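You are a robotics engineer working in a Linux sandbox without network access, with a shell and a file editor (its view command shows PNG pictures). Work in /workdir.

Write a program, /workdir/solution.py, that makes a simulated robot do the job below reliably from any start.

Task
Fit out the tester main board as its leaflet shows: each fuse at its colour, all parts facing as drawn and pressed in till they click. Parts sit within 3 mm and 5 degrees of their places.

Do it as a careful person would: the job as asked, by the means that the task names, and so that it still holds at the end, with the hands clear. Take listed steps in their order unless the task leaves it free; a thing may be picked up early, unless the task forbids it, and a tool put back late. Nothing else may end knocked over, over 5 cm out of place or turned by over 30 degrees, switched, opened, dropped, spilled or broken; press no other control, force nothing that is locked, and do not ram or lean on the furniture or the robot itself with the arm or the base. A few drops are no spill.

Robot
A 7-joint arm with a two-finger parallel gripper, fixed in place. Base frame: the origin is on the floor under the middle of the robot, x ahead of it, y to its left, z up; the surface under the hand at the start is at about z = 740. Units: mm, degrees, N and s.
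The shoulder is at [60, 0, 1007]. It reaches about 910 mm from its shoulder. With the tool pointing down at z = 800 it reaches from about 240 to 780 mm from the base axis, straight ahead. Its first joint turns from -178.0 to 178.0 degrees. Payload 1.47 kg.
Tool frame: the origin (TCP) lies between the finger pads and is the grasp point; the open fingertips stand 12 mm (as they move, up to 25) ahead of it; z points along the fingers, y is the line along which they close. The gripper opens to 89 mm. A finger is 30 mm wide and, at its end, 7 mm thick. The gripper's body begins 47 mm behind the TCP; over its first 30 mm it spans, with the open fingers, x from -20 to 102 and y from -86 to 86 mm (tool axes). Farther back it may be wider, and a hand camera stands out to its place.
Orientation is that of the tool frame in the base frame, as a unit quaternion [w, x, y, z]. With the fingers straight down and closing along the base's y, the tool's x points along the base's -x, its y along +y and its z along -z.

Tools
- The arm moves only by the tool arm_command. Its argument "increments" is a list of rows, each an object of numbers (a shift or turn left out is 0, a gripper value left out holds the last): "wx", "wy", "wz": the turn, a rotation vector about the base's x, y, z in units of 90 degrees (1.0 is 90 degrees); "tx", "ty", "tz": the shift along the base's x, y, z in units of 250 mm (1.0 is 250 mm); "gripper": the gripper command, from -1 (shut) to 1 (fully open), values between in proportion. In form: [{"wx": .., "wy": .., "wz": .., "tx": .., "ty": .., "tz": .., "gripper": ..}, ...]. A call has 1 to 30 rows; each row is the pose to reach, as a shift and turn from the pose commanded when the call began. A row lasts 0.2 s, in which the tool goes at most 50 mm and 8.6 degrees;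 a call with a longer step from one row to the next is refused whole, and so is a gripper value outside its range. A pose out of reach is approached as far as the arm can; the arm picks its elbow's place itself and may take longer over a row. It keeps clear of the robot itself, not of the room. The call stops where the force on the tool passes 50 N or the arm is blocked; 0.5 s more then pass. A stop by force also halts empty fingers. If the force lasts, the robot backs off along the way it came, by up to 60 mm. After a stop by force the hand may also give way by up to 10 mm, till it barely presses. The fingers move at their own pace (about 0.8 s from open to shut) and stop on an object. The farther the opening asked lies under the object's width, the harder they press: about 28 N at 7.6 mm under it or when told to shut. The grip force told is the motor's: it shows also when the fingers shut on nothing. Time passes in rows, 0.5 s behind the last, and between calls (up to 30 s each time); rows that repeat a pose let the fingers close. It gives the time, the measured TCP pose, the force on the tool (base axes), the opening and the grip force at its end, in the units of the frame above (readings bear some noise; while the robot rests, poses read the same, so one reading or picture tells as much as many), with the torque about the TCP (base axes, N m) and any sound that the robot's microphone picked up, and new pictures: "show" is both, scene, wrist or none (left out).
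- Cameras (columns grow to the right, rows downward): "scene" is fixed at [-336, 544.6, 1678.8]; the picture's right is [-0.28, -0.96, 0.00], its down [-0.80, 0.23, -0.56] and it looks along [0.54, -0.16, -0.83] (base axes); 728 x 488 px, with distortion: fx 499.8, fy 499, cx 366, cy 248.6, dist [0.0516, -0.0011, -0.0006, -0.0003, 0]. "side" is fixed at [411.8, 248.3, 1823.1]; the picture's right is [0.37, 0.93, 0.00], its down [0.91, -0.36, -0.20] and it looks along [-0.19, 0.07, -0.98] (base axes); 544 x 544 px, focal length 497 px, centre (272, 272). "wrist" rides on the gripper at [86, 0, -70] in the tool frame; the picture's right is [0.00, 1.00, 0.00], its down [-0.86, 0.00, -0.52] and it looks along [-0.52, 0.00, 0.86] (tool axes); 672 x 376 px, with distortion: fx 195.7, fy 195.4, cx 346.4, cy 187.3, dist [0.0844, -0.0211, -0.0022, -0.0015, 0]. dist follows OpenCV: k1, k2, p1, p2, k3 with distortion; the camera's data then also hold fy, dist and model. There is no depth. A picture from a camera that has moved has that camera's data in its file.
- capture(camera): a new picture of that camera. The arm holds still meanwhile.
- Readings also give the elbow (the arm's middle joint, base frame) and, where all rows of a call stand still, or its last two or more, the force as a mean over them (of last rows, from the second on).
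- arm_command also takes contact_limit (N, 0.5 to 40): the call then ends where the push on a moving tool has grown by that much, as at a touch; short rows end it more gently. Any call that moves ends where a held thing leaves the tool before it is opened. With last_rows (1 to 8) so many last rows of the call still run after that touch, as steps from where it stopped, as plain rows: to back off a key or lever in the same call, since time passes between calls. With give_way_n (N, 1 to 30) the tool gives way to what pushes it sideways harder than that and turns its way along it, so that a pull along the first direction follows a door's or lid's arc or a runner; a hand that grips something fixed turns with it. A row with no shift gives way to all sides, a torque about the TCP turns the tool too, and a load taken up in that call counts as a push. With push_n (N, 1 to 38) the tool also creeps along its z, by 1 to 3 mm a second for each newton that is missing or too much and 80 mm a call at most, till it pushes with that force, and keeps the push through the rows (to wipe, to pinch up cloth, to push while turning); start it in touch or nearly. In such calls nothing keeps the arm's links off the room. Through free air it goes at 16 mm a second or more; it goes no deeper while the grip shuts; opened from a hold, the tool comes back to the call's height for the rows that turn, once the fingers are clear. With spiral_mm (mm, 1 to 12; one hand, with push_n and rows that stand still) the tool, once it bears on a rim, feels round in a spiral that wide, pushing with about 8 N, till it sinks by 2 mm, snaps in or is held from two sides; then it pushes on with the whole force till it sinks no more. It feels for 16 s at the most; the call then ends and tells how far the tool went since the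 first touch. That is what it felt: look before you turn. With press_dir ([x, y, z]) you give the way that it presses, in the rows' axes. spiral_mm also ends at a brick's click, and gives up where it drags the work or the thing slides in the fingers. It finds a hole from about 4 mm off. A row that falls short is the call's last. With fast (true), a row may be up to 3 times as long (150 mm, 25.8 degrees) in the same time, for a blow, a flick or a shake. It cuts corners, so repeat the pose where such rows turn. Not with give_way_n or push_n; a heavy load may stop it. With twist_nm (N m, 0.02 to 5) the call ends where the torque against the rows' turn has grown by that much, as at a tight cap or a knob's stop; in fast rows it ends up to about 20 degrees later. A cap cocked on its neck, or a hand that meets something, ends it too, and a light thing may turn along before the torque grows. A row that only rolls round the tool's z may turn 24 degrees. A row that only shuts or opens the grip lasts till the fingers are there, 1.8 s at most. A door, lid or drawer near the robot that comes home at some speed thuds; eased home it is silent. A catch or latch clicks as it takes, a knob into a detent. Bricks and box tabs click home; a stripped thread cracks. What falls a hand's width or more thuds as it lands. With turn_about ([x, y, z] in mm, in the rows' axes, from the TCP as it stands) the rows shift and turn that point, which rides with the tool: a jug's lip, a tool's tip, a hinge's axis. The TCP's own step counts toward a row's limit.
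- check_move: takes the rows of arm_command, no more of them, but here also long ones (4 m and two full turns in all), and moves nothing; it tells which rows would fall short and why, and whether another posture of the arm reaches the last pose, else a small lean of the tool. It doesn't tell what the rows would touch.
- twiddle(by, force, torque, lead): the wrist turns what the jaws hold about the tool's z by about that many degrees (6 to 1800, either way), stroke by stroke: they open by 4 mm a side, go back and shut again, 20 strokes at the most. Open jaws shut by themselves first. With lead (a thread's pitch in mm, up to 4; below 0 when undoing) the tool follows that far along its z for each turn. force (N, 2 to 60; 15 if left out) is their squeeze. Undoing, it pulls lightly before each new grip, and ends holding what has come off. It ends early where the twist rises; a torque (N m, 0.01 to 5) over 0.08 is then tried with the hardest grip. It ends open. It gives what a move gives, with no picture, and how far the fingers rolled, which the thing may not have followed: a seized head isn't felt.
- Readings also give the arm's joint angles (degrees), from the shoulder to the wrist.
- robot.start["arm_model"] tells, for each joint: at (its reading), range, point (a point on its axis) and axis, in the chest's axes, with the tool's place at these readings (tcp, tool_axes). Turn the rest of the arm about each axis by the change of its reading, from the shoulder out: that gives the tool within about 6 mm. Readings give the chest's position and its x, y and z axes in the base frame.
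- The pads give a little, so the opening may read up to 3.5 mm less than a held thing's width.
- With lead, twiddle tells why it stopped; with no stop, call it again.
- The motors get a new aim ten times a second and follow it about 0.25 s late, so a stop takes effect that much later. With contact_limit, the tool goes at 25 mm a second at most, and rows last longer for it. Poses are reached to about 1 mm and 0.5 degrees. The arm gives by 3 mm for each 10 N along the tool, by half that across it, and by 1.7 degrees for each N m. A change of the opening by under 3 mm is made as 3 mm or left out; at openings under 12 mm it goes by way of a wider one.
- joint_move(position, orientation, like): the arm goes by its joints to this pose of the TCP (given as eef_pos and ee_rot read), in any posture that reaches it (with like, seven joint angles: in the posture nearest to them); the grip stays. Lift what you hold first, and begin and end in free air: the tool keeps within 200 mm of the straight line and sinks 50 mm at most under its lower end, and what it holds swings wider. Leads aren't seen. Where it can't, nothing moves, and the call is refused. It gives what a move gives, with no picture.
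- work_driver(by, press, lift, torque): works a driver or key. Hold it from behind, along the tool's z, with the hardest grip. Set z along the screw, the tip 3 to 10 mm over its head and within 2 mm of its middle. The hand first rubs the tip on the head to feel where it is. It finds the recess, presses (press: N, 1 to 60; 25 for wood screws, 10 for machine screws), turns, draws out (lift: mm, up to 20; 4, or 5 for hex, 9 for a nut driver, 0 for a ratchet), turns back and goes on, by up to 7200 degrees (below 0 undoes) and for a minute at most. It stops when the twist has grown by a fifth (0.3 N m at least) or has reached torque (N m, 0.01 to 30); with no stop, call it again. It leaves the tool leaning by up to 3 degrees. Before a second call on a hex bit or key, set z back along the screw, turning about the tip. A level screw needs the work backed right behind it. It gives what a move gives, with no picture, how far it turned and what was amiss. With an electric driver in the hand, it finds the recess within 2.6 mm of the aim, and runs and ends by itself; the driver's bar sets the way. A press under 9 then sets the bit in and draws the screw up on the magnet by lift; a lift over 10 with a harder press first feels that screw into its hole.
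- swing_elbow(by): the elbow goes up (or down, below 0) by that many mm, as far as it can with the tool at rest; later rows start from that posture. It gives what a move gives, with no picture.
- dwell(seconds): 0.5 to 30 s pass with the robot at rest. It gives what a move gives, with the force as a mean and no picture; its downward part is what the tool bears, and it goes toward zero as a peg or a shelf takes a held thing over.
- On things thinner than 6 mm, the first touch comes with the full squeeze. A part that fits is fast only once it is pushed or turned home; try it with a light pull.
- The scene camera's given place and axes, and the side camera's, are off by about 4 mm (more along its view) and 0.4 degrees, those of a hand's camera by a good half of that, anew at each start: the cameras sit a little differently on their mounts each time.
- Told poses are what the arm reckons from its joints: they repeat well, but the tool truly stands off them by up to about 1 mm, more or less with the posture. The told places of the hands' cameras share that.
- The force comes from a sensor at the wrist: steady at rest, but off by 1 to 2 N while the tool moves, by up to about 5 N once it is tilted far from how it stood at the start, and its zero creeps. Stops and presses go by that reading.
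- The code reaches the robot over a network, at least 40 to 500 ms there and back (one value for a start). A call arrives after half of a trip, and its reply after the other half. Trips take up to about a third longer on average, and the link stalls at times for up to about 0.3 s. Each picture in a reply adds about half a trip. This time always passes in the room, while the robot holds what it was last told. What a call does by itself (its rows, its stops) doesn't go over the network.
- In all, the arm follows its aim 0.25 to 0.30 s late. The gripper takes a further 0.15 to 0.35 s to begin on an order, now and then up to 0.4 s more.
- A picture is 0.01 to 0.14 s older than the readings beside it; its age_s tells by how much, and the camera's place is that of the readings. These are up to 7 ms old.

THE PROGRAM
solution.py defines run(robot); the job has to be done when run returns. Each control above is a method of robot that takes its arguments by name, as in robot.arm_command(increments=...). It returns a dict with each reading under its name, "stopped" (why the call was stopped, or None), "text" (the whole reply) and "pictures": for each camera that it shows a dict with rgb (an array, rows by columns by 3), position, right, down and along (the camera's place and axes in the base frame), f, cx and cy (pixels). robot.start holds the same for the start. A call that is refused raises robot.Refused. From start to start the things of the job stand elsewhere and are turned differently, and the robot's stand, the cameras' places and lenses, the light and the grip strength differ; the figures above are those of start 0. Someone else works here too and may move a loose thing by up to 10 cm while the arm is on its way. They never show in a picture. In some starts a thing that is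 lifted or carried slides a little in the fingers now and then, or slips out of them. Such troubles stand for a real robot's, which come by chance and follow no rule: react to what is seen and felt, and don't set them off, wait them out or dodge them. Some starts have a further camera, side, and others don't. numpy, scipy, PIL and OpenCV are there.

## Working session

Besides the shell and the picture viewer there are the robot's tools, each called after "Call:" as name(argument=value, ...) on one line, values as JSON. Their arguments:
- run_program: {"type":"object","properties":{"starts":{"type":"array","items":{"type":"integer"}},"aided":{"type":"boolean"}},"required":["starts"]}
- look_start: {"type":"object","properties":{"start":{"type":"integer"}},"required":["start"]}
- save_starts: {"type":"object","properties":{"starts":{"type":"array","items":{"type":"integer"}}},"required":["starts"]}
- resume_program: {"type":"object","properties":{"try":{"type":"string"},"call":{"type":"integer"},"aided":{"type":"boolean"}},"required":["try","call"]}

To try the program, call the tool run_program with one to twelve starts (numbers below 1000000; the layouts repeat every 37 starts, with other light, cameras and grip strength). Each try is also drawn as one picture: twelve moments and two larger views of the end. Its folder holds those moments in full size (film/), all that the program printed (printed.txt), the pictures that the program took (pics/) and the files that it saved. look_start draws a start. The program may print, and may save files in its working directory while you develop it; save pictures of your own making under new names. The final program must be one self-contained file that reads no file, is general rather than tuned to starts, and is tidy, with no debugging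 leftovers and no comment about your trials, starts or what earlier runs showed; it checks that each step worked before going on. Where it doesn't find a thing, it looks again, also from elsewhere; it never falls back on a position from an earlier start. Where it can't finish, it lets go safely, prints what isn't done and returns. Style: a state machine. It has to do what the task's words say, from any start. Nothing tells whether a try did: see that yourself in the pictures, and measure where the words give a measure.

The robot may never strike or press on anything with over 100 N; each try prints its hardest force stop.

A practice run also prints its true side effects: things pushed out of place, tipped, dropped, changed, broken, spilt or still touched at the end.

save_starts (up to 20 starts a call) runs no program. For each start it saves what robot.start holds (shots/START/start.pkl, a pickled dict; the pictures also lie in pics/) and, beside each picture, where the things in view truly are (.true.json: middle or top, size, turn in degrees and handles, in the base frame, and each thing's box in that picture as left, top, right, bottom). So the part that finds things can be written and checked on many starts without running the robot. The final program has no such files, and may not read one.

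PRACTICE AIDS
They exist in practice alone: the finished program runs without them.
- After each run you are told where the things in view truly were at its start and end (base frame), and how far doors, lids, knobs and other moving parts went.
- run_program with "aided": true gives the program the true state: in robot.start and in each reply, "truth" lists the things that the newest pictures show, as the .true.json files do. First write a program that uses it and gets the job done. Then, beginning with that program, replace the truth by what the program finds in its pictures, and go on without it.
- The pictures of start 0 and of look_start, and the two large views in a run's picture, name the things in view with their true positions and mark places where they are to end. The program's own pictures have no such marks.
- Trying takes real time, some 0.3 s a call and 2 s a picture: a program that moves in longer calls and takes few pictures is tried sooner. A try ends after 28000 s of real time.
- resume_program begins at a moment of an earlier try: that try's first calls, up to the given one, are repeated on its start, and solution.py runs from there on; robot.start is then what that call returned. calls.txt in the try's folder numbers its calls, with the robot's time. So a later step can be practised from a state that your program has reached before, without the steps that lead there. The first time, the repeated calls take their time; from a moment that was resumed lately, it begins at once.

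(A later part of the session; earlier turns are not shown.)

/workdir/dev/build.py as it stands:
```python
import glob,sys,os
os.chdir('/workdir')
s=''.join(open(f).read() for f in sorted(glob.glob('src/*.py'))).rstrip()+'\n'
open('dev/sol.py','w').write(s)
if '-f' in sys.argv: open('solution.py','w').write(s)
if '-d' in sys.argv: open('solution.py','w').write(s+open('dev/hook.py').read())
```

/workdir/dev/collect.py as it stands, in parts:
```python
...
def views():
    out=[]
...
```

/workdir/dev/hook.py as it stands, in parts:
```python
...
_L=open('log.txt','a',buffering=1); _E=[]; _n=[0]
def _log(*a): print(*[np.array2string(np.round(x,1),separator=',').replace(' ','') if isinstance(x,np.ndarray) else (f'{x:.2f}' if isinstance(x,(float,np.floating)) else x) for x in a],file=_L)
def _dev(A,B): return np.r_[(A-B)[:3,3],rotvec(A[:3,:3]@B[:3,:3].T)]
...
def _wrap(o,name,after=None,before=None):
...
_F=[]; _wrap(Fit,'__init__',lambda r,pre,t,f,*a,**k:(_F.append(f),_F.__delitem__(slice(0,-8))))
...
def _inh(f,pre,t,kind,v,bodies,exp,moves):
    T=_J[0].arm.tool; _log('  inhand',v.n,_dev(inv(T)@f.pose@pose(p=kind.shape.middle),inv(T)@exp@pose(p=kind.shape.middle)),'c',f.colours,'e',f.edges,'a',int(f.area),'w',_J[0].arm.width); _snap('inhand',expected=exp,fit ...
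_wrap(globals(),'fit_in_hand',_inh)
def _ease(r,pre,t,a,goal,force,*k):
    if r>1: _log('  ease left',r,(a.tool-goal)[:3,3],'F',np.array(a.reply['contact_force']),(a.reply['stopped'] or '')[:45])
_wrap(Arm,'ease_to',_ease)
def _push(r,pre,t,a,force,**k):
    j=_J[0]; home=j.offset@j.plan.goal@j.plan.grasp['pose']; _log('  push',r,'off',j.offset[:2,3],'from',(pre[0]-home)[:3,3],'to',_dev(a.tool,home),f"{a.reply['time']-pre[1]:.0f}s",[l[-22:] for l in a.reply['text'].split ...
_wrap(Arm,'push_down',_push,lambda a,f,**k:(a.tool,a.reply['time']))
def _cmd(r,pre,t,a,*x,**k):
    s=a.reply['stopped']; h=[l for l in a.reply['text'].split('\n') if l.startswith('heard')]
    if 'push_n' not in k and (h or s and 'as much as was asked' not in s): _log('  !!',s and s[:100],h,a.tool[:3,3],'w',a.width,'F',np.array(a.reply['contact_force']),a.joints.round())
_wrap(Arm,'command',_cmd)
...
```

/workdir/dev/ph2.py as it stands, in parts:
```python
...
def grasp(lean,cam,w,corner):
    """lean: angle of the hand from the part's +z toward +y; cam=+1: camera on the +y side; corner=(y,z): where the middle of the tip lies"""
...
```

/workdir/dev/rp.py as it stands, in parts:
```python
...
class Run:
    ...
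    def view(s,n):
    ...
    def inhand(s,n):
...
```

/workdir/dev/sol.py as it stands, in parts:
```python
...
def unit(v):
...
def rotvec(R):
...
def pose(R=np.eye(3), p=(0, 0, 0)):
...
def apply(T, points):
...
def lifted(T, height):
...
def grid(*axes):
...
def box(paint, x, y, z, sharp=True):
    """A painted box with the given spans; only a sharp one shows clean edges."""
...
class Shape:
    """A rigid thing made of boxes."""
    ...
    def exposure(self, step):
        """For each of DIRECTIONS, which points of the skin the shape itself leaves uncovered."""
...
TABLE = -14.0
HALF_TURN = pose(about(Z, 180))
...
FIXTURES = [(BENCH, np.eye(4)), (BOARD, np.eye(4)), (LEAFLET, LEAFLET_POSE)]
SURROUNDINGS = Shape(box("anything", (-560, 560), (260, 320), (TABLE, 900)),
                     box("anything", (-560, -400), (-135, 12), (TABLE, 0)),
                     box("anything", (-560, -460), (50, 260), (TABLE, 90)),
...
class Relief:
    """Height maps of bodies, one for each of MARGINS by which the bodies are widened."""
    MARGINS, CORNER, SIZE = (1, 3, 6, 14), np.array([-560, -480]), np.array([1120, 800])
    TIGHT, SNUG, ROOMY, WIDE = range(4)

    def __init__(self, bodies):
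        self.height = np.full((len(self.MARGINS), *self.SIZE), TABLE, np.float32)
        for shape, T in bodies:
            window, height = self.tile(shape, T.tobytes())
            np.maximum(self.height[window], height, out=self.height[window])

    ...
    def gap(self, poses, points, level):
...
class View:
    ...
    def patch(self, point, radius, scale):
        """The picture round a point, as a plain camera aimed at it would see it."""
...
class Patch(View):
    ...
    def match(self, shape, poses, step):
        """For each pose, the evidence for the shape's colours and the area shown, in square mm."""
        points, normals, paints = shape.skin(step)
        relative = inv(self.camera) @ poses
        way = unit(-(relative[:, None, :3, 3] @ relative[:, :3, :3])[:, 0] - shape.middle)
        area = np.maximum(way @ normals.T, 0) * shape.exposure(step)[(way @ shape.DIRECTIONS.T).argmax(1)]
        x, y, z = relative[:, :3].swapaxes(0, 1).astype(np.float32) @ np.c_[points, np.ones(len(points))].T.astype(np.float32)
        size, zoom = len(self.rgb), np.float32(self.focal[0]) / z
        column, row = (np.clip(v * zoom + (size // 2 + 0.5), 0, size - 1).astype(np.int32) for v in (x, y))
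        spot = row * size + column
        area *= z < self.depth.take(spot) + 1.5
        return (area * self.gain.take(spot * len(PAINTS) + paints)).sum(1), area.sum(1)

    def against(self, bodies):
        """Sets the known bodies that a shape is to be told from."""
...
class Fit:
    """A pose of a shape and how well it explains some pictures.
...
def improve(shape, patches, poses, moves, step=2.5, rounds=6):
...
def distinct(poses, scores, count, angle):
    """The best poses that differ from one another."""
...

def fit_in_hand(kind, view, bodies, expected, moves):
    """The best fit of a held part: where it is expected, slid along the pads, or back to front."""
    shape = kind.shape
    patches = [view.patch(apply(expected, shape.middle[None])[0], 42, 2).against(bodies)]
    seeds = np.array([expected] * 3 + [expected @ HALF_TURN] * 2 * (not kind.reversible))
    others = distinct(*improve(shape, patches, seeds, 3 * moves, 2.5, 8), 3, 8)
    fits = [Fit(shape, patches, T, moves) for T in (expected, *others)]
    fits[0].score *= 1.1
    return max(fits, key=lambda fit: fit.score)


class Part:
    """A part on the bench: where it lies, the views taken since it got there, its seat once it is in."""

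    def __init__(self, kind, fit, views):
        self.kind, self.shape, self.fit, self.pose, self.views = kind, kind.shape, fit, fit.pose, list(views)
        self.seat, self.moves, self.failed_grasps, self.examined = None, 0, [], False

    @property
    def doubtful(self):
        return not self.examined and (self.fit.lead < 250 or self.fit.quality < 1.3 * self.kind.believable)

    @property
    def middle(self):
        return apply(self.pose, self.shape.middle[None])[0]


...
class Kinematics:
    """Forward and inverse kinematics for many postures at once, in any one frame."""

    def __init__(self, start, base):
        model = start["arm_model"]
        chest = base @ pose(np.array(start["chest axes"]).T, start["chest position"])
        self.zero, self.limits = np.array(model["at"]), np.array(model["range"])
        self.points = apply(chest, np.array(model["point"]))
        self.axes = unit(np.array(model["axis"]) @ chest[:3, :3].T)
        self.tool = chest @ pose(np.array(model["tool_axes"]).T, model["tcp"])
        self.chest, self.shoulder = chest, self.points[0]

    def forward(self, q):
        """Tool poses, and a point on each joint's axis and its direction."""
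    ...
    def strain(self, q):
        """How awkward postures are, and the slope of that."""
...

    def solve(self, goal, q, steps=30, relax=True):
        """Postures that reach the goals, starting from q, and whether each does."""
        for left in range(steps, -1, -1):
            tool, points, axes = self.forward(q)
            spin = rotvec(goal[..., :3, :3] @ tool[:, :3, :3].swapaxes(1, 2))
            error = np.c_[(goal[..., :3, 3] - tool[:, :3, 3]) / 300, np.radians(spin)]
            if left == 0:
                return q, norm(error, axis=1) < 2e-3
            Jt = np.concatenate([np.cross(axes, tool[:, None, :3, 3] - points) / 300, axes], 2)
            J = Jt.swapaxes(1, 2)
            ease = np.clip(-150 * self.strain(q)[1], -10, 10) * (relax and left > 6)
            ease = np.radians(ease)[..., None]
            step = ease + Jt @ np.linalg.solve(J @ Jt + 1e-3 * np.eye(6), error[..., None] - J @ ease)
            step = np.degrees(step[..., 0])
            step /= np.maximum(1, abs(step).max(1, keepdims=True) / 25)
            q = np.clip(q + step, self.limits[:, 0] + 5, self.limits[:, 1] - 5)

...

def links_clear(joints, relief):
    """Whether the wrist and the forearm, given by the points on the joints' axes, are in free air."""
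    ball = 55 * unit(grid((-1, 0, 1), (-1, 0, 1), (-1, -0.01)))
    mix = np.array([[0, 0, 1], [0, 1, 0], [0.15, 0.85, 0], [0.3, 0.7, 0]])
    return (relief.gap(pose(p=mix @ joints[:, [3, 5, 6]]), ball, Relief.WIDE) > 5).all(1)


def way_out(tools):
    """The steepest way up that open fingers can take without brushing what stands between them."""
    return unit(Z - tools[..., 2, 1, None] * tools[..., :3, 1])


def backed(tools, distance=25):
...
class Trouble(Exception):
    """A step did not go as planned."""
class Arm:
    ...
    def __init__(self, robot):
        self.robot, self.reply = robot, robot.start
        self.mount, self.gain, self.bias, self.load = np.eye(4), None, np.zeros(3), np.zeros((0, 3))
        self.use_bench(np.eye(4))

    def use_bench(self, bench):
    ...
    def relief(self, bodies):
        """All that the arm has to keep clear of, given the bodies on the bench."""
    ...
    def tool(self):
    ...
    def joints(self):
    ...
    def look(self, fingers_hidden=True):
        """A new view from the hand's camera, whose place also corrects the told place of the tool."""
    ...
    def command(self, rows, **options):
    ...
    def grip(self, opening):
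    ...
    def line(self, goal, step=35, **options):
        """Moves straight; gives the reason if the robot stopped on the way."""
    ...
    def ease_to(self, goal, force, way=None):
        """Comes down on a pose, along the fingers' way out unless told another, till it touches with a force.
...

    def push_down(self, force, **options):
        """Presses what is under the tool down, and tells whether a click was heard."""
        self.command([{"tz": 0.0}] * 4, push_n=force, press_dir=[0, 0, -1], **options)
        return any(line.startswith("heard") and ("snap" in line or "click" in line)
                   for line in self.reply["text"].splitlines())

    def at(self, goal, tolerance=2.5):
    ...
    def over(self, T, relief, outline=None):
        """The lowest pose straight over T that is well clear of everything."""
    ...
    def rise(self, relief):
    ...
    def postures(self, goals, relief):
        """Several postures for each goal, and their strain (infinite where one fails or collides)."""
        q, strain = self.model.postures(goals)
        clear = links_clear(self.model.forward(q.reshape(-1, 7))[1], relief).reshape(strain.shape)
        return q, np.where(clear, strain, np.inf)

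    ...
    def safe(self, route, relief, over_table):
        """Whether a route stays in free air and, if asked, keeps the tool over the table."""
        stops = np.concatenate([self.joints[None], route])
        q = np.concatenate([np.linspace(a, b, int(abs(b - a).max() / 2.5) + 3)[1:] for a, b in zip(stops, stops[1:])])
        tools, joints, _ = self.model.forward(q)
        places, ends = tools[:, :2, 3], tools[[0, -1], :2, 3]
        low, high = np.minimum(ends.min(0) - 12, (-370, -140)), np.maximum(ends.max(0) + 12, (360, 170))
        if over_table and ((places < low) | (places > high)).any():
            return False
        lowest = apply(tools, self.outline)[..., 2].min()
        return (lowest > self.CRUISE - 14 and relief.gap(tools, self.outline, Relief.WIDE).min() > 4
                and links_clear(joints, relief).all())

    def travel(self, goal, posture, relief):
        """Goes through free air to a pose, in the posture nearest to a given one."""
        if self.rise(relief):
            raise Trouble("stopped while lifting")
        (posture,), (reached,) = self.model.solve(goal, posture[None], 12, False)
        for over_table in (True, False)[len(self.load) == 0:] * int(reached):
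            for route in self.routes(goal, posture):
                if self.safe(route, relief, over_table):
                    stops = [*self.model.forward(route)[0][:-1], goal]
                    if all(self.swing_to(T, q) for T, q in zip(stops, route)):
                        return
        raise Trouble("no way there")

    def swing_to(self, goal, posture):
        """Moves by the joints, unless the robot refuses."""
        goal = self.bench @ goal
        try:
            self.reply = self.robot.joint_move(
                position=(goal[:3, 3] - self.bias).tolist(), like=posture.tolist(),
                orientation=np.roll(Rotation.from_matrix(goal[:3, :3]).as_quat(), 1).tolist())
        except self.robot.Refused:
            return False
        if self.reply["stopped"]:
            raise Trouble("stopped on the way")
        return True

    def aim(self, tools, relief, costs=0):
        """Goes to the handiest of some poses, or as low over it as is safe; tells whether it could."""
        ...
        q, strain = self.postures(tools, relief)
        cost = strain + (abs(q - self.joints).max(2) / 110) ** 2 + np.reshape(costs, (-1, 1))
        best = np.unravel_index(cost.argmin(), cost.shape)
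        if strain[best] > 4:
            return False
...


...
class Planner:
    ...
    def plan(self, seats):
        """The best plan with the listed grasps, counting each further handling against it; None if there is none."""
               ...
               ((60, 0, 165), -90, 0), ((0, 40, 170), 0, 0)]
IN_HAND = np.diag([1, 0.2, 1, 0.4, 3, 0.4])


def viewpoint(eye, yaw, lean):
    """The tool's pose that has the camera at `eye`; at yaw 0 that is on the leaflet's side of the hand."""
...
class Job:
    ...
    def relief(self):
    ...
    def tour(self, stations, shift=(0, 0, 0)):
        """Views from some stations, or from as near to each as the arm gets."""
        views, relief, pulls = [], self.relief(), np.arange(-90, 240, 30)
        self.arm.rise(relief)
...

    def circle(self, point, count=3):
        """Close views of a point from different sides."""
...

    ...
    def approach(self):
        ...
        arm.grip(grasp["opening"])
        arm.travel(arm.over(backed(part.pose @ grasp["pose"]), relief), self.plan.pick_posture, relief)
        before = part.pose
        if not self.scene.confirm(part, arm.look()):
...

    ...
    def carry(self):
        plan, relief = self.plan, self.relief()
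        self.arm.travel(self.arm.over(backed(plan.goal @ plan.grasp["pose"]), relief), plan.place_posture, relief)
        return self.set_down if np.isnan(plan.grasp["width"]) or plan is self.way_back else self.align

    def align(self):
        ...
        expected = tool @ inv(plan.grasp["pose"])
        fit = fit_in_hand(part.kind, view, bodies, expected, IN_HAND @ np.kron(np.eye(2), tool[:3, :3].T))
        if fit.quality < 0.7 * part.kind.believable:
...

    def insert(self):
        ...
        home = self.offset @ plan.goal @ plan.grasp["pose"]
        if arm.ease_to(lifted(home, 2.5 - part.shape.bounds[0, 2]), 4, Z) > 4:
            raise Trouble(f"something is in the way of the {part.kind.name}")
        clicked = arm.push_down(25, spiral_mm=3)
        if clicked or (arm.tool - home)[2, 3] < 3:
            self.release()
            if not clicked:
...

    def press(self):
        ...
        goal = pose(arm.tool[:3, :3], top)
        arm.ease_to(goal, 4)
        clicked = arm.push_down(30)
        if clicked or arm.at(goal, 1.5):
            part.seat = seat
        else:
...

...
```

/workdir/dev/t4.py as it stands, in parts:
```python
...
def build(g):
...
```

```bash
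cd /workdir; cat > dev/ed.py <<'E'
import os; os.chdir('/workdir')
def sub(f,a,b,n=1):
    f=f if '/' in f else next('src/'+x for x in os.listdir('src') if x.startswith(f)); s=open(f).read(); assert a in s,(f,a); open(f,'w').write(s.replace(a,b,n))
def block(f,start,end,new):
    f=f if '/' in f else next('src/'+x for x in os.listdir('src') if x.startswith(f)); s=open(f).read(); a=s.index(start); b=s.index(end,a+1) if end else len(s); open(f,'w').write(s[:a]+new+s[b:])
E
cd dev; python3 - <<'E'
from ed import *
sub('22','''SURROUNDINGS = Shape(box("anything", (-560, 560), (260, 320), (TABLE, 900)),
''','''SURROUNDINGS = Shape(box("anything", (-560, 680), (260, 320), (TABLE, 900)),
                     box("anything", (412, 680), (-480, 260), (TABLE, -4)),
                     box("anything", (440, 680), (-480, 5), (TABLE, 35)),
''')
sub('24','np.array([1120, 800])','np.array([1240, 800])')
sub('30','''        area = np.maximum(way @ normals.T, 0) * shape.exposure(step)[(way @ shape.DIRECTIONS.T).argmax(1)]
''','''        area = (way @ normals.T) * shape.exposure(step)[(way @ shape.DIRECTIONS.T).argmax(1)]
        area *= np.clip(4 * way @ unit(normals).T - 0.6, 0, 1)  # at a grazing angle a face mirrors other things
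''')
sub('40','''        self.chest, self.shoulder = chest, self.points[0]
''','''        self.chest, self.shoulder, self.mast = chest, self.points[0], apply(chest, np.array([self.MAST]))[0]
        self.limits[:, 0] = np.maximum(self.limits[:, 0], self.LOWEST)
''')
sub('40','''in any one frame."""
''','''in any one frame."""
    MAST = (-100, 168, 0)
    LOWEST = (-180, -55, -180, -180, -180, -35, -180)
''')
sub('40','''    def solve(self''','''    def clear(self, joints, relief):
        """Whether the links, given by the points on the joints' axes, are clear of the stand's mast and the bench."""
        share = np.linspace(0, 1, 8)[:, None]
        links = np.concatenate([(1 - share) * joints[:, [a]] + share * joints[:, [b]] for a, b in ((1, 3), (3, 5), (5, 6))], 1)
        ball = 55 * unit(grid((-1, 0, 1), (-1, 0, 1), (-1, -0.01)))
        return ((norm((links - self.mast)[..., :2], axis=2) > 85).all(1)
                & (relief.gap(pose(p=links[:, [13, 14, 15, 23]]), ball, Relief.WIDE) > 5).all(1))

    def solve(self''')
block('40','def links_clear','def way_out','')
sub('40','''        self.use_bench(np.eye(4))
''','''        self.refused = np.zeros((0, 7))
        self.use_bench(np.eye(4))
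''')
block('40','    def push_down','    def at(','''    def clicked(self):
        heard = [line for line in self.reply["text"].splitlines() if line.startswith("heard")]
        return any("snap" in line or "click" in line for line in heard)

    def push_down(self, home, force):
        """Pushes straight down to a pose until it takes a force, then eases off; tells whether it clicked."""
        goal = lifted(home, -1.5 - force / 3)
        stopped, clicked = self.line(goal, 1.2, contact_limit=force), self.clicked()
        if not stopped:
            self.line(lifted(self.tool, (self.tool - goal)[2, 3]))
        return clicked

    def feel_in(self):
        """Feels round for the slots under what is held and pushes it in; tells whether it clicked."""
        self.command([{"tz": 0.0}] * 4, push_n=20, spiral_mm=2.5, press_dir=[0, 0, -1])
        return self.clicked()

''')
sub('40','''        clear = links_clear(self.model.forward(q.reshape(-1, 7))[1], relief).reshape(strain.shape)
''','''        clear = self.model.clear(self.model.forward(q.reshape(-1, 7))[1], relief).reshape(strain.shape)
        clear &= (abs(q[:, :, None] - self.refused).max(3) > 15).all(2)
''')
sub('40','and links_clear(joints, relief).all())','and self.model.clear(joints[len(joints) // 8:], relief).all())')
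block('40','    def travel(','    def swing_to','''    def travel(self, goal, posture, relief):
        """Goes through free air to a pose, in the posture nearest to a given one; tells whether there was a way."""
        if self.rise(relief):
            raise Trouble("stopped while lifting")
        (nearest,), (reached,) = self.model.solve(goal, posture[None], 12, False)
        routes = (route for over_table in (True, False)[len(self.load) == 0:] for route in self.routes(goal, nearest)
                  if self.safe(route, relief, over_table))
        for route in itertools.islice(routes, 3 * int(reached)):
            if all(map(self.swing_to, [*self.model.forward(route)[0][:-1], goal], route)):
                return True
        self.refused = np.vstack([self.refused[-15:], posture])
        return False

''')
block('40','        best = np.unravel_index(cost.argmin()','xxxxx' and None,'''        for _ in range(3):
            best = np.unravel_index(cost.argmin(), cost.shape)
            if cost[best] < np.inf and self.travel(tools[best[0]], q[best], relief):
                return True
            cost[abs(q - q[best]).max(2) < 25] = np.inf
        return False
''')
sub('40','cost = strain + (abs(q - self.joints).max(2) / 110) ** 2','cost = np.where(strain < 4, strain, np.inf) + (abs(q - self.joints).max(2) / 110) ** 2')
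block('34','def fit_in_hand','class Part:','''def fit_in_hand(kind, view, bodies, expected, tool):
    """The fit of a held part where it is expected, unless it is clearly back to front or has slid.

    One view tells little along its line of sight, so the part is not moved that way without need.
    """
    shape, (x, y, z) = kind.shape, tool[:3, :3].T
    middle = apply(expected, shape.middle[None])[0]
    patches = [view.patch(middle, 42, 2).against(bodies)]
    across = np.c_[[np.cross(y, unit(middle - view.eye)), 0.2 * y], np.zeros((2, 3))]
    along_pads = np.c_[[x, 0.2 * y, z, 0 * y], np.outer((0, 0, 0, 3), y)]
    still, reversed_fit = (Fit(shape, patches, T, across) for T in (expected, expected @ HALF_TURN))
    seeds = distinct(*improve(shape, patches, np.array([expected] * 4), 3 * along_pads, 2.5, 8), 2, 8)
    rivals = [Fit(shape, patches, T, along_pads) for T in seeds] + [reversed_fit]
    return max([still] + [fit for fit in rivals if fit.score > still.score + 0.5 * shape.typical_area], key=lambda fit: fit.score)


''')
sub('60','IN_HAND = np.diag([1, 0.2, 1, 0.4, 3, 0.4])\n','')
sub('60','expected, IN_HAND @ np.kron(np.eye(2), tool[:3, :3].T))','expected, tool)')
block('60','        views, relief, pulls = ','    def circle','''        views, relief, changes = [], self.relief(), grid(range(-60, 240, 30), (0, -50, 50, -100, 100))
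        self.arm.rise(relief)
        self.arm.grip(89)
        for eye, yaw, lean in stations:
            inward = unit((self.arm.model.shoulder - eye) * (1, 1, 0))
            tools = [viewpoint(np.add(eye, shift) + pull * inward, yaw + spin, lean) for pull, spin in changes]
            if self.arm.aim(tools, relief, abs(changes) @ (1 / 25, 1 / 100 if lean == 25 else 1 / 15)):
                views.append(self.arm.look())
        return views

''')
sub('60','''        arm.travel(arm.over(backed(part.pose @ grasp["pose"]), relief), self.plan.pick_posture, relief)
''','''        if not arm.travel(arm.over(backed(part.pose @ grasp["pose"]), relief), self.plan.pick_posture, relief):
            self.setbacks += 0.5
            return self.choose
''')
sub('60','''        self.arm.travel(self.arm.over(backed(plan.goal @ plan.grasp["pose"]), relief), plan.place_posture, relief)
''','''        if not self.arm.travel(self.arm.over(backed(plan.goal @ plan.grasp["pose"]), relief), plan.place_posture, relief):
            raise Trouble(f"there is no way to carry the {plan.part.kind.name}")
''')
sub('60','''        if arm.ease_to(lifted(home, 2.5 - part.shape.bounds[0, 2]), 4, Z) > 4:
            raise Trouble(f"something is in the way of the {part.kind.name}")
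        clicked = arm.push_down(25, spiral_mm=3)
        if clicked or (arm.tool - home)[2, 3] < 3:
''','''        pins = -part.shape.bounds[0, 2]
        if arm.ease_to(lifted(home, pins + 3), 4, Z) > 4:
            raise Trouble(f"something is in the way of the {part.kind.name}")
        arm.line(lifted(home, pins + 2))
        clicked = arm.push_down(home, 24)
        if not clicked and (arm.tool - home)[2, 3] > pins - 3:
            clicked = arm.feel_in()
        if clicked or (arm.tool - home)[2, 3] < pins - 3:
''')
sub('60','''        arm.ease_to(goal, 4)
        clicked = arm.push_down(30)
        if clicked or arm.at(goal, 1.5):
''','''        arm.ease_to(lifted(goal, 4), 4)
        if arm.push_down(goal, 34) or arm.at(goal, 1.5):
''')
sub('dev/hook.py',"def _push(r,pre,t,a,force,**k):","def _push(r,pre,t,a,*x):")
sub('dev/hook.py',"_log('  push',r,","_log('  push' if x else '  SPIRAL',r,")
sub('dev/hook.py',"_wrap(Arm,'push_down',_push,lambda a,f,**k:(a.tool,a.reply['time']))","for _m in ('push_down','feel_in'): _wrap(Arm,_m,_push,lambda a,*x:(a.tool,a.reply['time']))")
sub('dev/hook.py',"(h or s and","(h and h!=['heard: snap'] or s and")
sub('dev/hook.py',"'w',_J[0].arm.width); _snap","'w',_J[0].arm.width,np.array([(x.score-_F[-1].score*0)/kind.shape.typical_area for x in _F])); _snap")
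sub('dev/hook.py',"'fit_in_hand',_inh)","'fit_in_hand',_inh,lambda *a:_F.clear())")
sub('dev/hook.py',"    if r>1: _log(","    if r>1.5 and not (force==3 and 2.5<r<5.5): _log(")
sub('dev/hook.py',"np.array2string(np.round(x,1),separator=',').replace(' ','')","str([float(f'{v:.1f}') if abs(v)<30 else int(round(v)) for v in x.ravel()]).replace(' ','').replace('.0,',',').replace('.0]',']')")
sub('dev/build.py',"open('dev/hook.py').read())","open('dev/hook.py').read()+(sys.argv[-1] if sys.argv[-1]!='-d' else '')+'\\n')")
E
cat > inh.py <<'E'
from rp import *
import sol
F=[]; f0=Fit.__init__
def f1(s,*a,**k): f0(s,*a,**k); F.append(s)
Fit.__init__=f1
dev=lambda A,B:np.r_[(A-B)[:3,3],rotvec(A[:3,:3]@B[:3,:3].T)]
for d in sys.argv[1:]:
  r=Run(d)
  for e in r.E:
    if e['tag']=='inhand':
        e,p,v,b=r.inhand(e['n']); F.clear(); f=fit_in_hand(p.kind,v,b,e['expected'],e['tool']); M=pose(p=p.shape.middle); T=inv(e['tool'])
        print(e['n'],p.kind.name[-6:],'q%.1f'%f.quality,dev(T@f.pose@M,T@e['expected']@M)[[0,2,4]].round(1),(np.array([x.score-F[0].score for x in F[1:]])/p.shape.typical_area).round(1), '' if f is F[0] else '<<<')
E
python3 build.py; OMP_NUM_THREADS=1 python3 inh.py 012_start0 | cut -c1-100 | paste - - | column -t -s$'\t'
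```

```text
bash: column: command not found
```

```bash
cd /workdir/dev; OMP_NUM_THREADS=1 python3 inh.py 012_start0 | tr -s ' ' | cut -c1-100 | paste - - | head -30
```

```text
21 relay q4.1 [-0.1 -0.1 0. ] [-0.2 0.1] 	23 module q3.3 [-0.6 -0.4 0. ] [-1.2 0.1] 
25 module q2.4 [0.2 0.2 0. ] [-1.2 -0. ] 	27 module q2.6 [0.4 0.3 0. ] [-0.7 0.1] 
29 module q2.9 [0.1 0.1 0. ] [-0.7 0.1] 	35 module q3.0 [-0.5 -0.4 0. ] [-0.8 0.1 0.1] 
37 relay q4.2 [-0.2 -0.2 0. ] [-0. -0.1 0.1] 	38 relay q3.9 [0. 0. 0.] [0.1 0.5] 
41 relay q3.6 [-0.5 -0.4 0. ] [ 0. -0.2 0.1] 	42 relay q3.4 [0.3 0.2 0. ] [0. 0.2] 
43 relay q3.3 [0.3 0.2 0. ] [ 0. -0.2] 	51 relay q3.5 [0.3 0.3 0. ] [-0. 0. 0.2] 
53 relay q3.9 [-0.4 -0.4 0. ] [-0. 0.1] 	54 relay q4.1 [-0. -0. -0.] [0. 0.] 
60 relay q3.5 [-0.2 -0.2 0. ] [-0.4 -0.3 -0. ] 	62 relay q3.4 [-0.1 -0.1 0. ] [-0.2 0.3] 
67 relay q3.8 [-0.5 -0.5 -0. ] [-0.1 0.1] 	69 relay q3.3 [ 0.2 0.2 -0. ] [-0.1 -0.1 0. ] 
70 relay q2.8 [-0. -0. -0.] [ 0. -0.2] 	72 relay q3.5 [-0.6 -0.5 -0. ] [-0.2 0.2] 
74 relay q4.1 [-1.1 10.8 18.5] [-0. 0.6 0.3] <<<	75 relay q3.9 [-0.3 -0.2 0. ] [ 0. -0.3 -0.2] 
76 relay q4.2 [-0. -0. 0.] [ 0. -0.1] 	79 relay q3.6 [0.1 0.1 0. ] [0. 0.1] 
80 relay q3.7 [-0.3 -0.2 0. ] [ 0. -0.] 	81 relay q2.8 [0.5 0.4 0. ] [-0. 0.5] 
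82 relay q3.5 [-0. -0. 0.] [-0. -0.3] 	90 relay q3.5 [0. 0. 0.] [-0.3 -0.3 0. ] 
92 d fuse q2.2 [-0.4 -0.4 0. ] [0. 0.1] 	94 w fuse q3.7 [-0. -0. 0.] [ 0.1 -0.1] 
96 n fuse q3.4 [-0.3 -0.3 0. ] [0. 0.4] 	98 n fuse q3.8 [-0.6 -0.5 0. ] [0. 0. 0.1] 
99 n fuse q3.5 [-0.1 -0.1 0. ] [-0. 0.2 -0.3] 	100 n fuse q3.3 [-0. -0. 0.] [ 0. -0.3 -0. ] 
105 n fuse q3.7 [ 0.5 0.5 -0. ] [ 0. 0.1 -0.5] 	107 e fuse q3.2 [0.2 0.2 0. ] [-0. 0.3] 
109 e fuse q3.8 [-0.3 -0.3 0. ] [-0. -0.5] 	111 block q3.7 [-0.2 -0.2 0. ] [-0.5 0. ] 
119 block q3.8 [-0.1 -0.1 0. ] [-0.6 -0. ] 	127 block q3.8 [-0.2 -0.2 0. ] [-0.6 0. ] 
193 block q3.7 [-0.5 -0.4 0. ] [-0.5 0.1] 	201 block q3.8 [-0.4 -0.4 0. ] [-0.6 0. ] 
209 block q3.8 [-0.3 -0.2 0. ] [-0.5 -0.1] 	236 block q3.5 [-0.2 -0.2 0. ] [-0.5 0.1] 
244 block q3.8 [-0. -0. 0.] [-0.5 0. ] 	252 block q3.7 [-0.3 -0.3 0. ] [-0.5 0.1] 
```

```bash
cd /workdir/dev; python3 - <<'E'
from ed import *
sub('34','still.score + 0.5 * shape','still.score + (0.3 if fit is reversed_fit else 0.7) * shape')
E
python3 build.py -d 'STEPS=STEPS[3:][::-1]; Job.MOST_TROUBLES=5; Job.MOST_SURVEYS=2'
```

```text
(no output)
```

Call:
run_program(starts=[1,2,10,13])

```text
start 1: the program ran to its end; ended at 419 s after 265 calls; force stops 0; side effects: none; picture: runs/014_start1/film.png
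truly, at the start (base frame, mm): load module middle [697.0, 373.0, 754.0], turned 45.0 degrees; load module middle [547.0, 410.0, 754.0], turned -148.0 degrees; load module middle [672.0, 245.0, 754.0], turned 60.0 degrees; load module middle [359.0, 380.0, 754.0], turned -124.0 degrees; blue relay middle [327.0, 783.0, 751.0], turned 78.0 degrees; blue relay middle [105.0, 677.0, 751.0], turned 135.0 degrees; blue relay middle [250.0, 495.0, 751.0], turned -10.0 degrees; blue relay middle [317.0, 633.0, 760.0], turned 172.0 degrees; green blade fuse middle [194.0, 531.0, 744.0], turned -30.0 degrees; red blade fuse middle [71.0, 651.0, 744.0], turned -45.0 degrees; yellow blade fuse middle [231.0, 646.0, 765.0], turned -45.0 degrees; orange blade fuse middle [172.0, 661.0, 765.0], turned -128.0 degrees; green terminal block middle [551.0, 169.0, 747.0], turned 85.0 degrees; green terminal block middle [465.0, 519.0, 768.0], turned 38.0 degrees; green terminal block middle [389.0, 316.0, 747.0], turned 162.0 degrees; green terminal block middle [496.0, 389.0, 759.0], turned 142.0 degrees
truly, at the end (base frame, mm): load module middle [697.0, 373.0, 754.0], turned 45.0 degrees; load module middle [547.0, 410.0, 754.0], turned -148.0 degrees; load module middle [672.0, 245.0, 754.0], turned 60.0 degrees; load module middle [359.0, 380.0, 754.0], turned -124.0 degrees; blue relay middle [327.0, 783.0, 751.0], turned 78.0 degrees; blue relay middle [105.0, 677.0, 751.0], turned 135.0 degrees; blue relay middle [250.0, 495.0, 751.0], turned -10.0 degrees; blue relay middle [317.0, 633.0, 760.0], turned 172.0 degrees; green blade fuse middle [194.0, 531.0, 744.0], turned -30.0 degrees; red blade fuse middle [71.0, 651.0, 744.0], turned -45.0 degrees; yellow blade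 fuse middle [231.0, 646.0, 765.0], turned -45.0 degrees; orange blade fuse middle [172.0, 661.0, 765.0], turned -128.0 degrees; green terminal block middle [361.0, 455.0, 771.0], turned -45.0 degrees; green terminal block middle [282.0, 534.0, 771.0], turned -46.0 degrees; green terminal block middle [401.0, 415.0, 771.0], turned -45.0 degrees; green terminal block middle [322.0, 494.0, 771.0], turned -45.0 degrees
carry: there is no way to carry the terminal block
Not fitted: 4 load module, 4 relay, 1 green fuse, 1 red fuse, 1 yellow fuse, 1 orange fuse

start 2: the program ran to its end; ended at 535 s after 293 calls; force stops 0; side effects: none; picture: runs/014_start2/film.png
truly, at the start (base frame, mm): load module middle [278.0, 296.0, 756.0], turned 51.0 degrees; load module middle [474.0, 362.0, 768.0], turned 29.0 degrees; load module middle [721.0, 257.0, 754.0], turned -79.0 degrees; load module middle [407.0, 284.0, 768.0], turned -167.0 degrees; blue relay middle [238.0, 365.0, 754.0], turned -47.0 degrees; blue relay middle [262.0, 539.0, 751.0], turned 88.0 degrees; blue relay middle [205.0, 361.0, 751.0], turned -35.0 degrees; blue relay middle [20.0, 554.0, 751.0], turned -64.0 degrees; green blade fuse middle [128.0, 401.0, 744.0], turned 64.0 degrees; red blade fuse middle [151.0, 585.0, 765.0], turned -45.0 degrees; yellow blade fuse middle [229.0, 498.0, 744.0], turned -65.0 degrees; orange blade fuse middle [140.0, 647.0, 744.0], turned -78.0 degrees; green terminal block middle [269.0, 255.0, 747.0], turned -23.0 degrees; green terminal block middle [637.0, 121.0, 747.0], turned 54.0 degrees; green terminal block middle [361.0, 237.0, 747.0], turned -103.0 degrees; green terminal block middle [442.0, 89.0, 747.0], turned 66.0 degrees
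truly, at the end (base frame, mm): load module middle [278.0, 296.0, 756.0], turned 51.0 degrees; load module middle [398.0, 188.0, 754.0], turned 45.0 degrees; load module middle [721.0, 257.0, 754.0], turned -79.0 degrees; load module middle [509.0, 71.0, 754.0], turned 105.0 degrees; blue relay middle [238.0, 365.0, 754.0], turned -47.0 degrees; blue relay middle [262.0, 539.0, 751.0], turned 88.0 degrees; blue relay middle [205.0, 361.0, 751.0], turned -35.0 degrees; blue relay middle [20.0, 554.0, 751.0], turned -64.0 degrees; green blade fuse middle [128.0, 401.0, 744.0], turned 64.0 degrees; red blade fuse middle [151.0, 585.0, 765.0], turned -45.0 degrees; yellow blade fuse middle [229.0, 498.0, 744.0], turned -65.0 degrees; orange blade fuse middle [140.0, 647.0, 744.0], turned -78.0 degrees; green terminal block middle [286.0, 388.0, 771.0], turned -45.0 degrees; green terminal block middle [326.0, 349.0, 771.0], turned -45.0 degrees; green terminal block middle [247.0, 428.0, 771.0], turned -45.0 degrees; green terminal block middle [366.0, 309.0, 771.0], turned -45.0 degrees
pick: the fingers missed the controller
Not fitted: 4 load module, 4 relay, 1 green fuse, 1 red fuse, 1 yellow fuse, 1 orange fuse

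start 10: the program ran to its end; ended at 514 s after 317 calls; force stops 0; side effects: none; picture: runs/014_start10/film.png
truly, at the start (base frame, mm): load module middle [495.0, 404.0, 760.0], turned 3.0 degrees; load module middle [428.0, 151.0, 754.0], turned -141.0 degrees; load module middle [142.0, 386.0, 753.0], turned 18.0 degrees; load module middle [596.0, 251.0, 754.0], turned -51.0 degrees; blue relay middle [199.0, 746.0, 751.0], turned 5.0 degrees; blue relay middle [53.0, 736.0, 751.0], turned 155.0 degrees; blue relay middle [146.0, 551.0, 751.0], turned -109.0 degrees; blue relay middle [300.0, 593.0, 758.0], turned 45.0 degrees; green blade fuse middle [68.0, 455.0, 744.0], turned -145.0 degrees; red blade fuse middle [80.0, 655.0, 765.0], turned -45.0 degrees; yellow blade fuse middle [127.0, 482.0, 744.0], turned -120.0 degrees; orange blade fuse middle [-59.0, 616.0, 744.0], turned 7.0 degrees; green terminal block middle [516.0, 206.0, 747.0], turned 138.0 degrees; green terminal block middle [203.0, 337.0, 747.0], turned -110.0 degrees; green terminal block middle [372.0, 502.0, 761.0], turned -77.0 degrees; green terminal block middle [607.0, 399.0, 747.0], turned 80.0 degrees
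truly, at the end (base frame, mm): load module middle [495.0, 404.0, 760.0], turned 3.0 degrees; load module middle [428.0, 151.0, 754.0], turned -141.0 degrees; load module middle [142.0, 386.0, 753.0], turned 18.0 degrees; load module middle [596.0, 251.0, 754.0], turned -51.0 degrees; blue relay middle [199.0, 746.0, 751.0], turned 5.0 degrees; blue relay middle [53.0, 736.0, 751.0], turned 155.0 degrees; blue relay middle [146.0, 551.0, 751.0], turned -109.0 degrees; blue relay middle [201.0, 371.0, 754.0], turned 135.0 degrees; green blade fuse middle [68.0, 455.0, 744.0], turned -145.0 degrees; red blade fuse middle [80.0, 655.0, 765.0], turned -45.0 degrees; yellow blade fuse middle [127.0, 482.0, 744.0], turned -120.0 degrees; orange blade fuse middle [-59.0, 616.0, 744.0], turned 7.0 degrees; green terminal block middle [176.0, 499.0, 771.0], turned -45.0 degrees; green terminal block middle [255.0, 419.0, 771.0], turned -45.0 degrees; green terminal block middle [295.0, 380.0, 771.0], turned -45.0 degrees; green terminal block middle [216.0, 459.0, 771.0], turned -45.0 degrees
align: the terminal block does not show in the fingers
Not fitted: 4 load module, 4 relay, 1 green fuse, 1 red fuse, 1 yellow fuse, 1 orange fuse

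start 13: the program ran to its end; ended at 574 s after 277 calls; force stops 0; side effects: none; picture: runs/014_start13/film.png
truly, at the start (base frame, mm): load module middle [281.0, -87.0, 754.0], turned 93.0 degrees; load module middle [603.0, -199.0, 754.0], turned -114.0 degrees; load module middle [343.0, -103.0, 756.0], turned -130.0 degrees; load module middle [528.0, -300.0, 754.0], turned -132.0 degrees; blue relay middle [430.0, 94.0, 775.0], turned 180.0 degrees; blue relay middle [576.0, 405.0, 751.0], turned -44.0 degrees; blue relay middle [290.0, 137.0, 751.0], turned -130.0 degrees; blue relay middle [318.0, 30.0, 751.0], turned -44.0 degrees; green blade fuse middle [309.0, 310.0, 765.0], turned -167.0 degrees; red blade fuse middle [469.0, 405.0, 744.0], turned 10.0 degrees; yellow blade fuse middle [419.0, 287.0, 765.0], turned -81.0 degrees; orange blade fuse middle [322.0, 392.0, 744.0], turned 37.0 degrees; green terminal block middle [511.0, -23.0, 761.0], turned 35.0 degrees; green terminal block middle [302.0, -206.0, 747.0], turned -10.0 degrees; green terminal block middle [349.0, -309.0, 747.0], turned 136.0 degrees; green terminal block middle [379.0, -267.0, 747.0], turned -109.0 degrees
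truly, at the end (base frame, mm): load module middle [281.0, -87.0, 754.0], turned 93.0 degrees; load module middle [603.0, -199.0, 754.0], turned -114.0 degrees; load module middle [343.0, -103.0, 756.0], turned -130.0 degrees; load module middle [528.0, -300.0, 754.0], turned -132.0 degrees; blue relay middle [391.0, 416.0, 761.0], turned 180.0 degrees; blue relay middle [576.0, 405.0, 751.0], turned -44.0 degrees; blue relay middle [521.0, 435.0, 751.0], turned -90.0 degrees; blue relay middle [318.0, 30.0, 751.0], turned -44.0 degrees; green blade fuse middle [309.0, 310.0, 765.0], turned -167.0 degrees; red blade fuse middle [469.0, 405.0, 744.0], turned 10.0 degrees; yellow blade fuse middle [419.0, 287.0, 765.0], turned -81.0 degrees; orange blade fuse middle [322.0, 392.0, 744.0], turned 37.0 degrees; green terminal block middle [377.0, 10.0, 771.0], turned -90.0 degrees; green terminal block middle [377.0, 122.0, 771.0], turned -90.0 degrees; green terminal block middle [377.0, 178.0, 771.0], turned -90.0 degrees; green terminal block middle [377.0, 66.0, 771.0], turned -91.0 degrees
Not fitted: 4 load module, 4 relay, 1 green fuse, 1 red fuse, 1 yellow fuse, 1 orange fuse
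```

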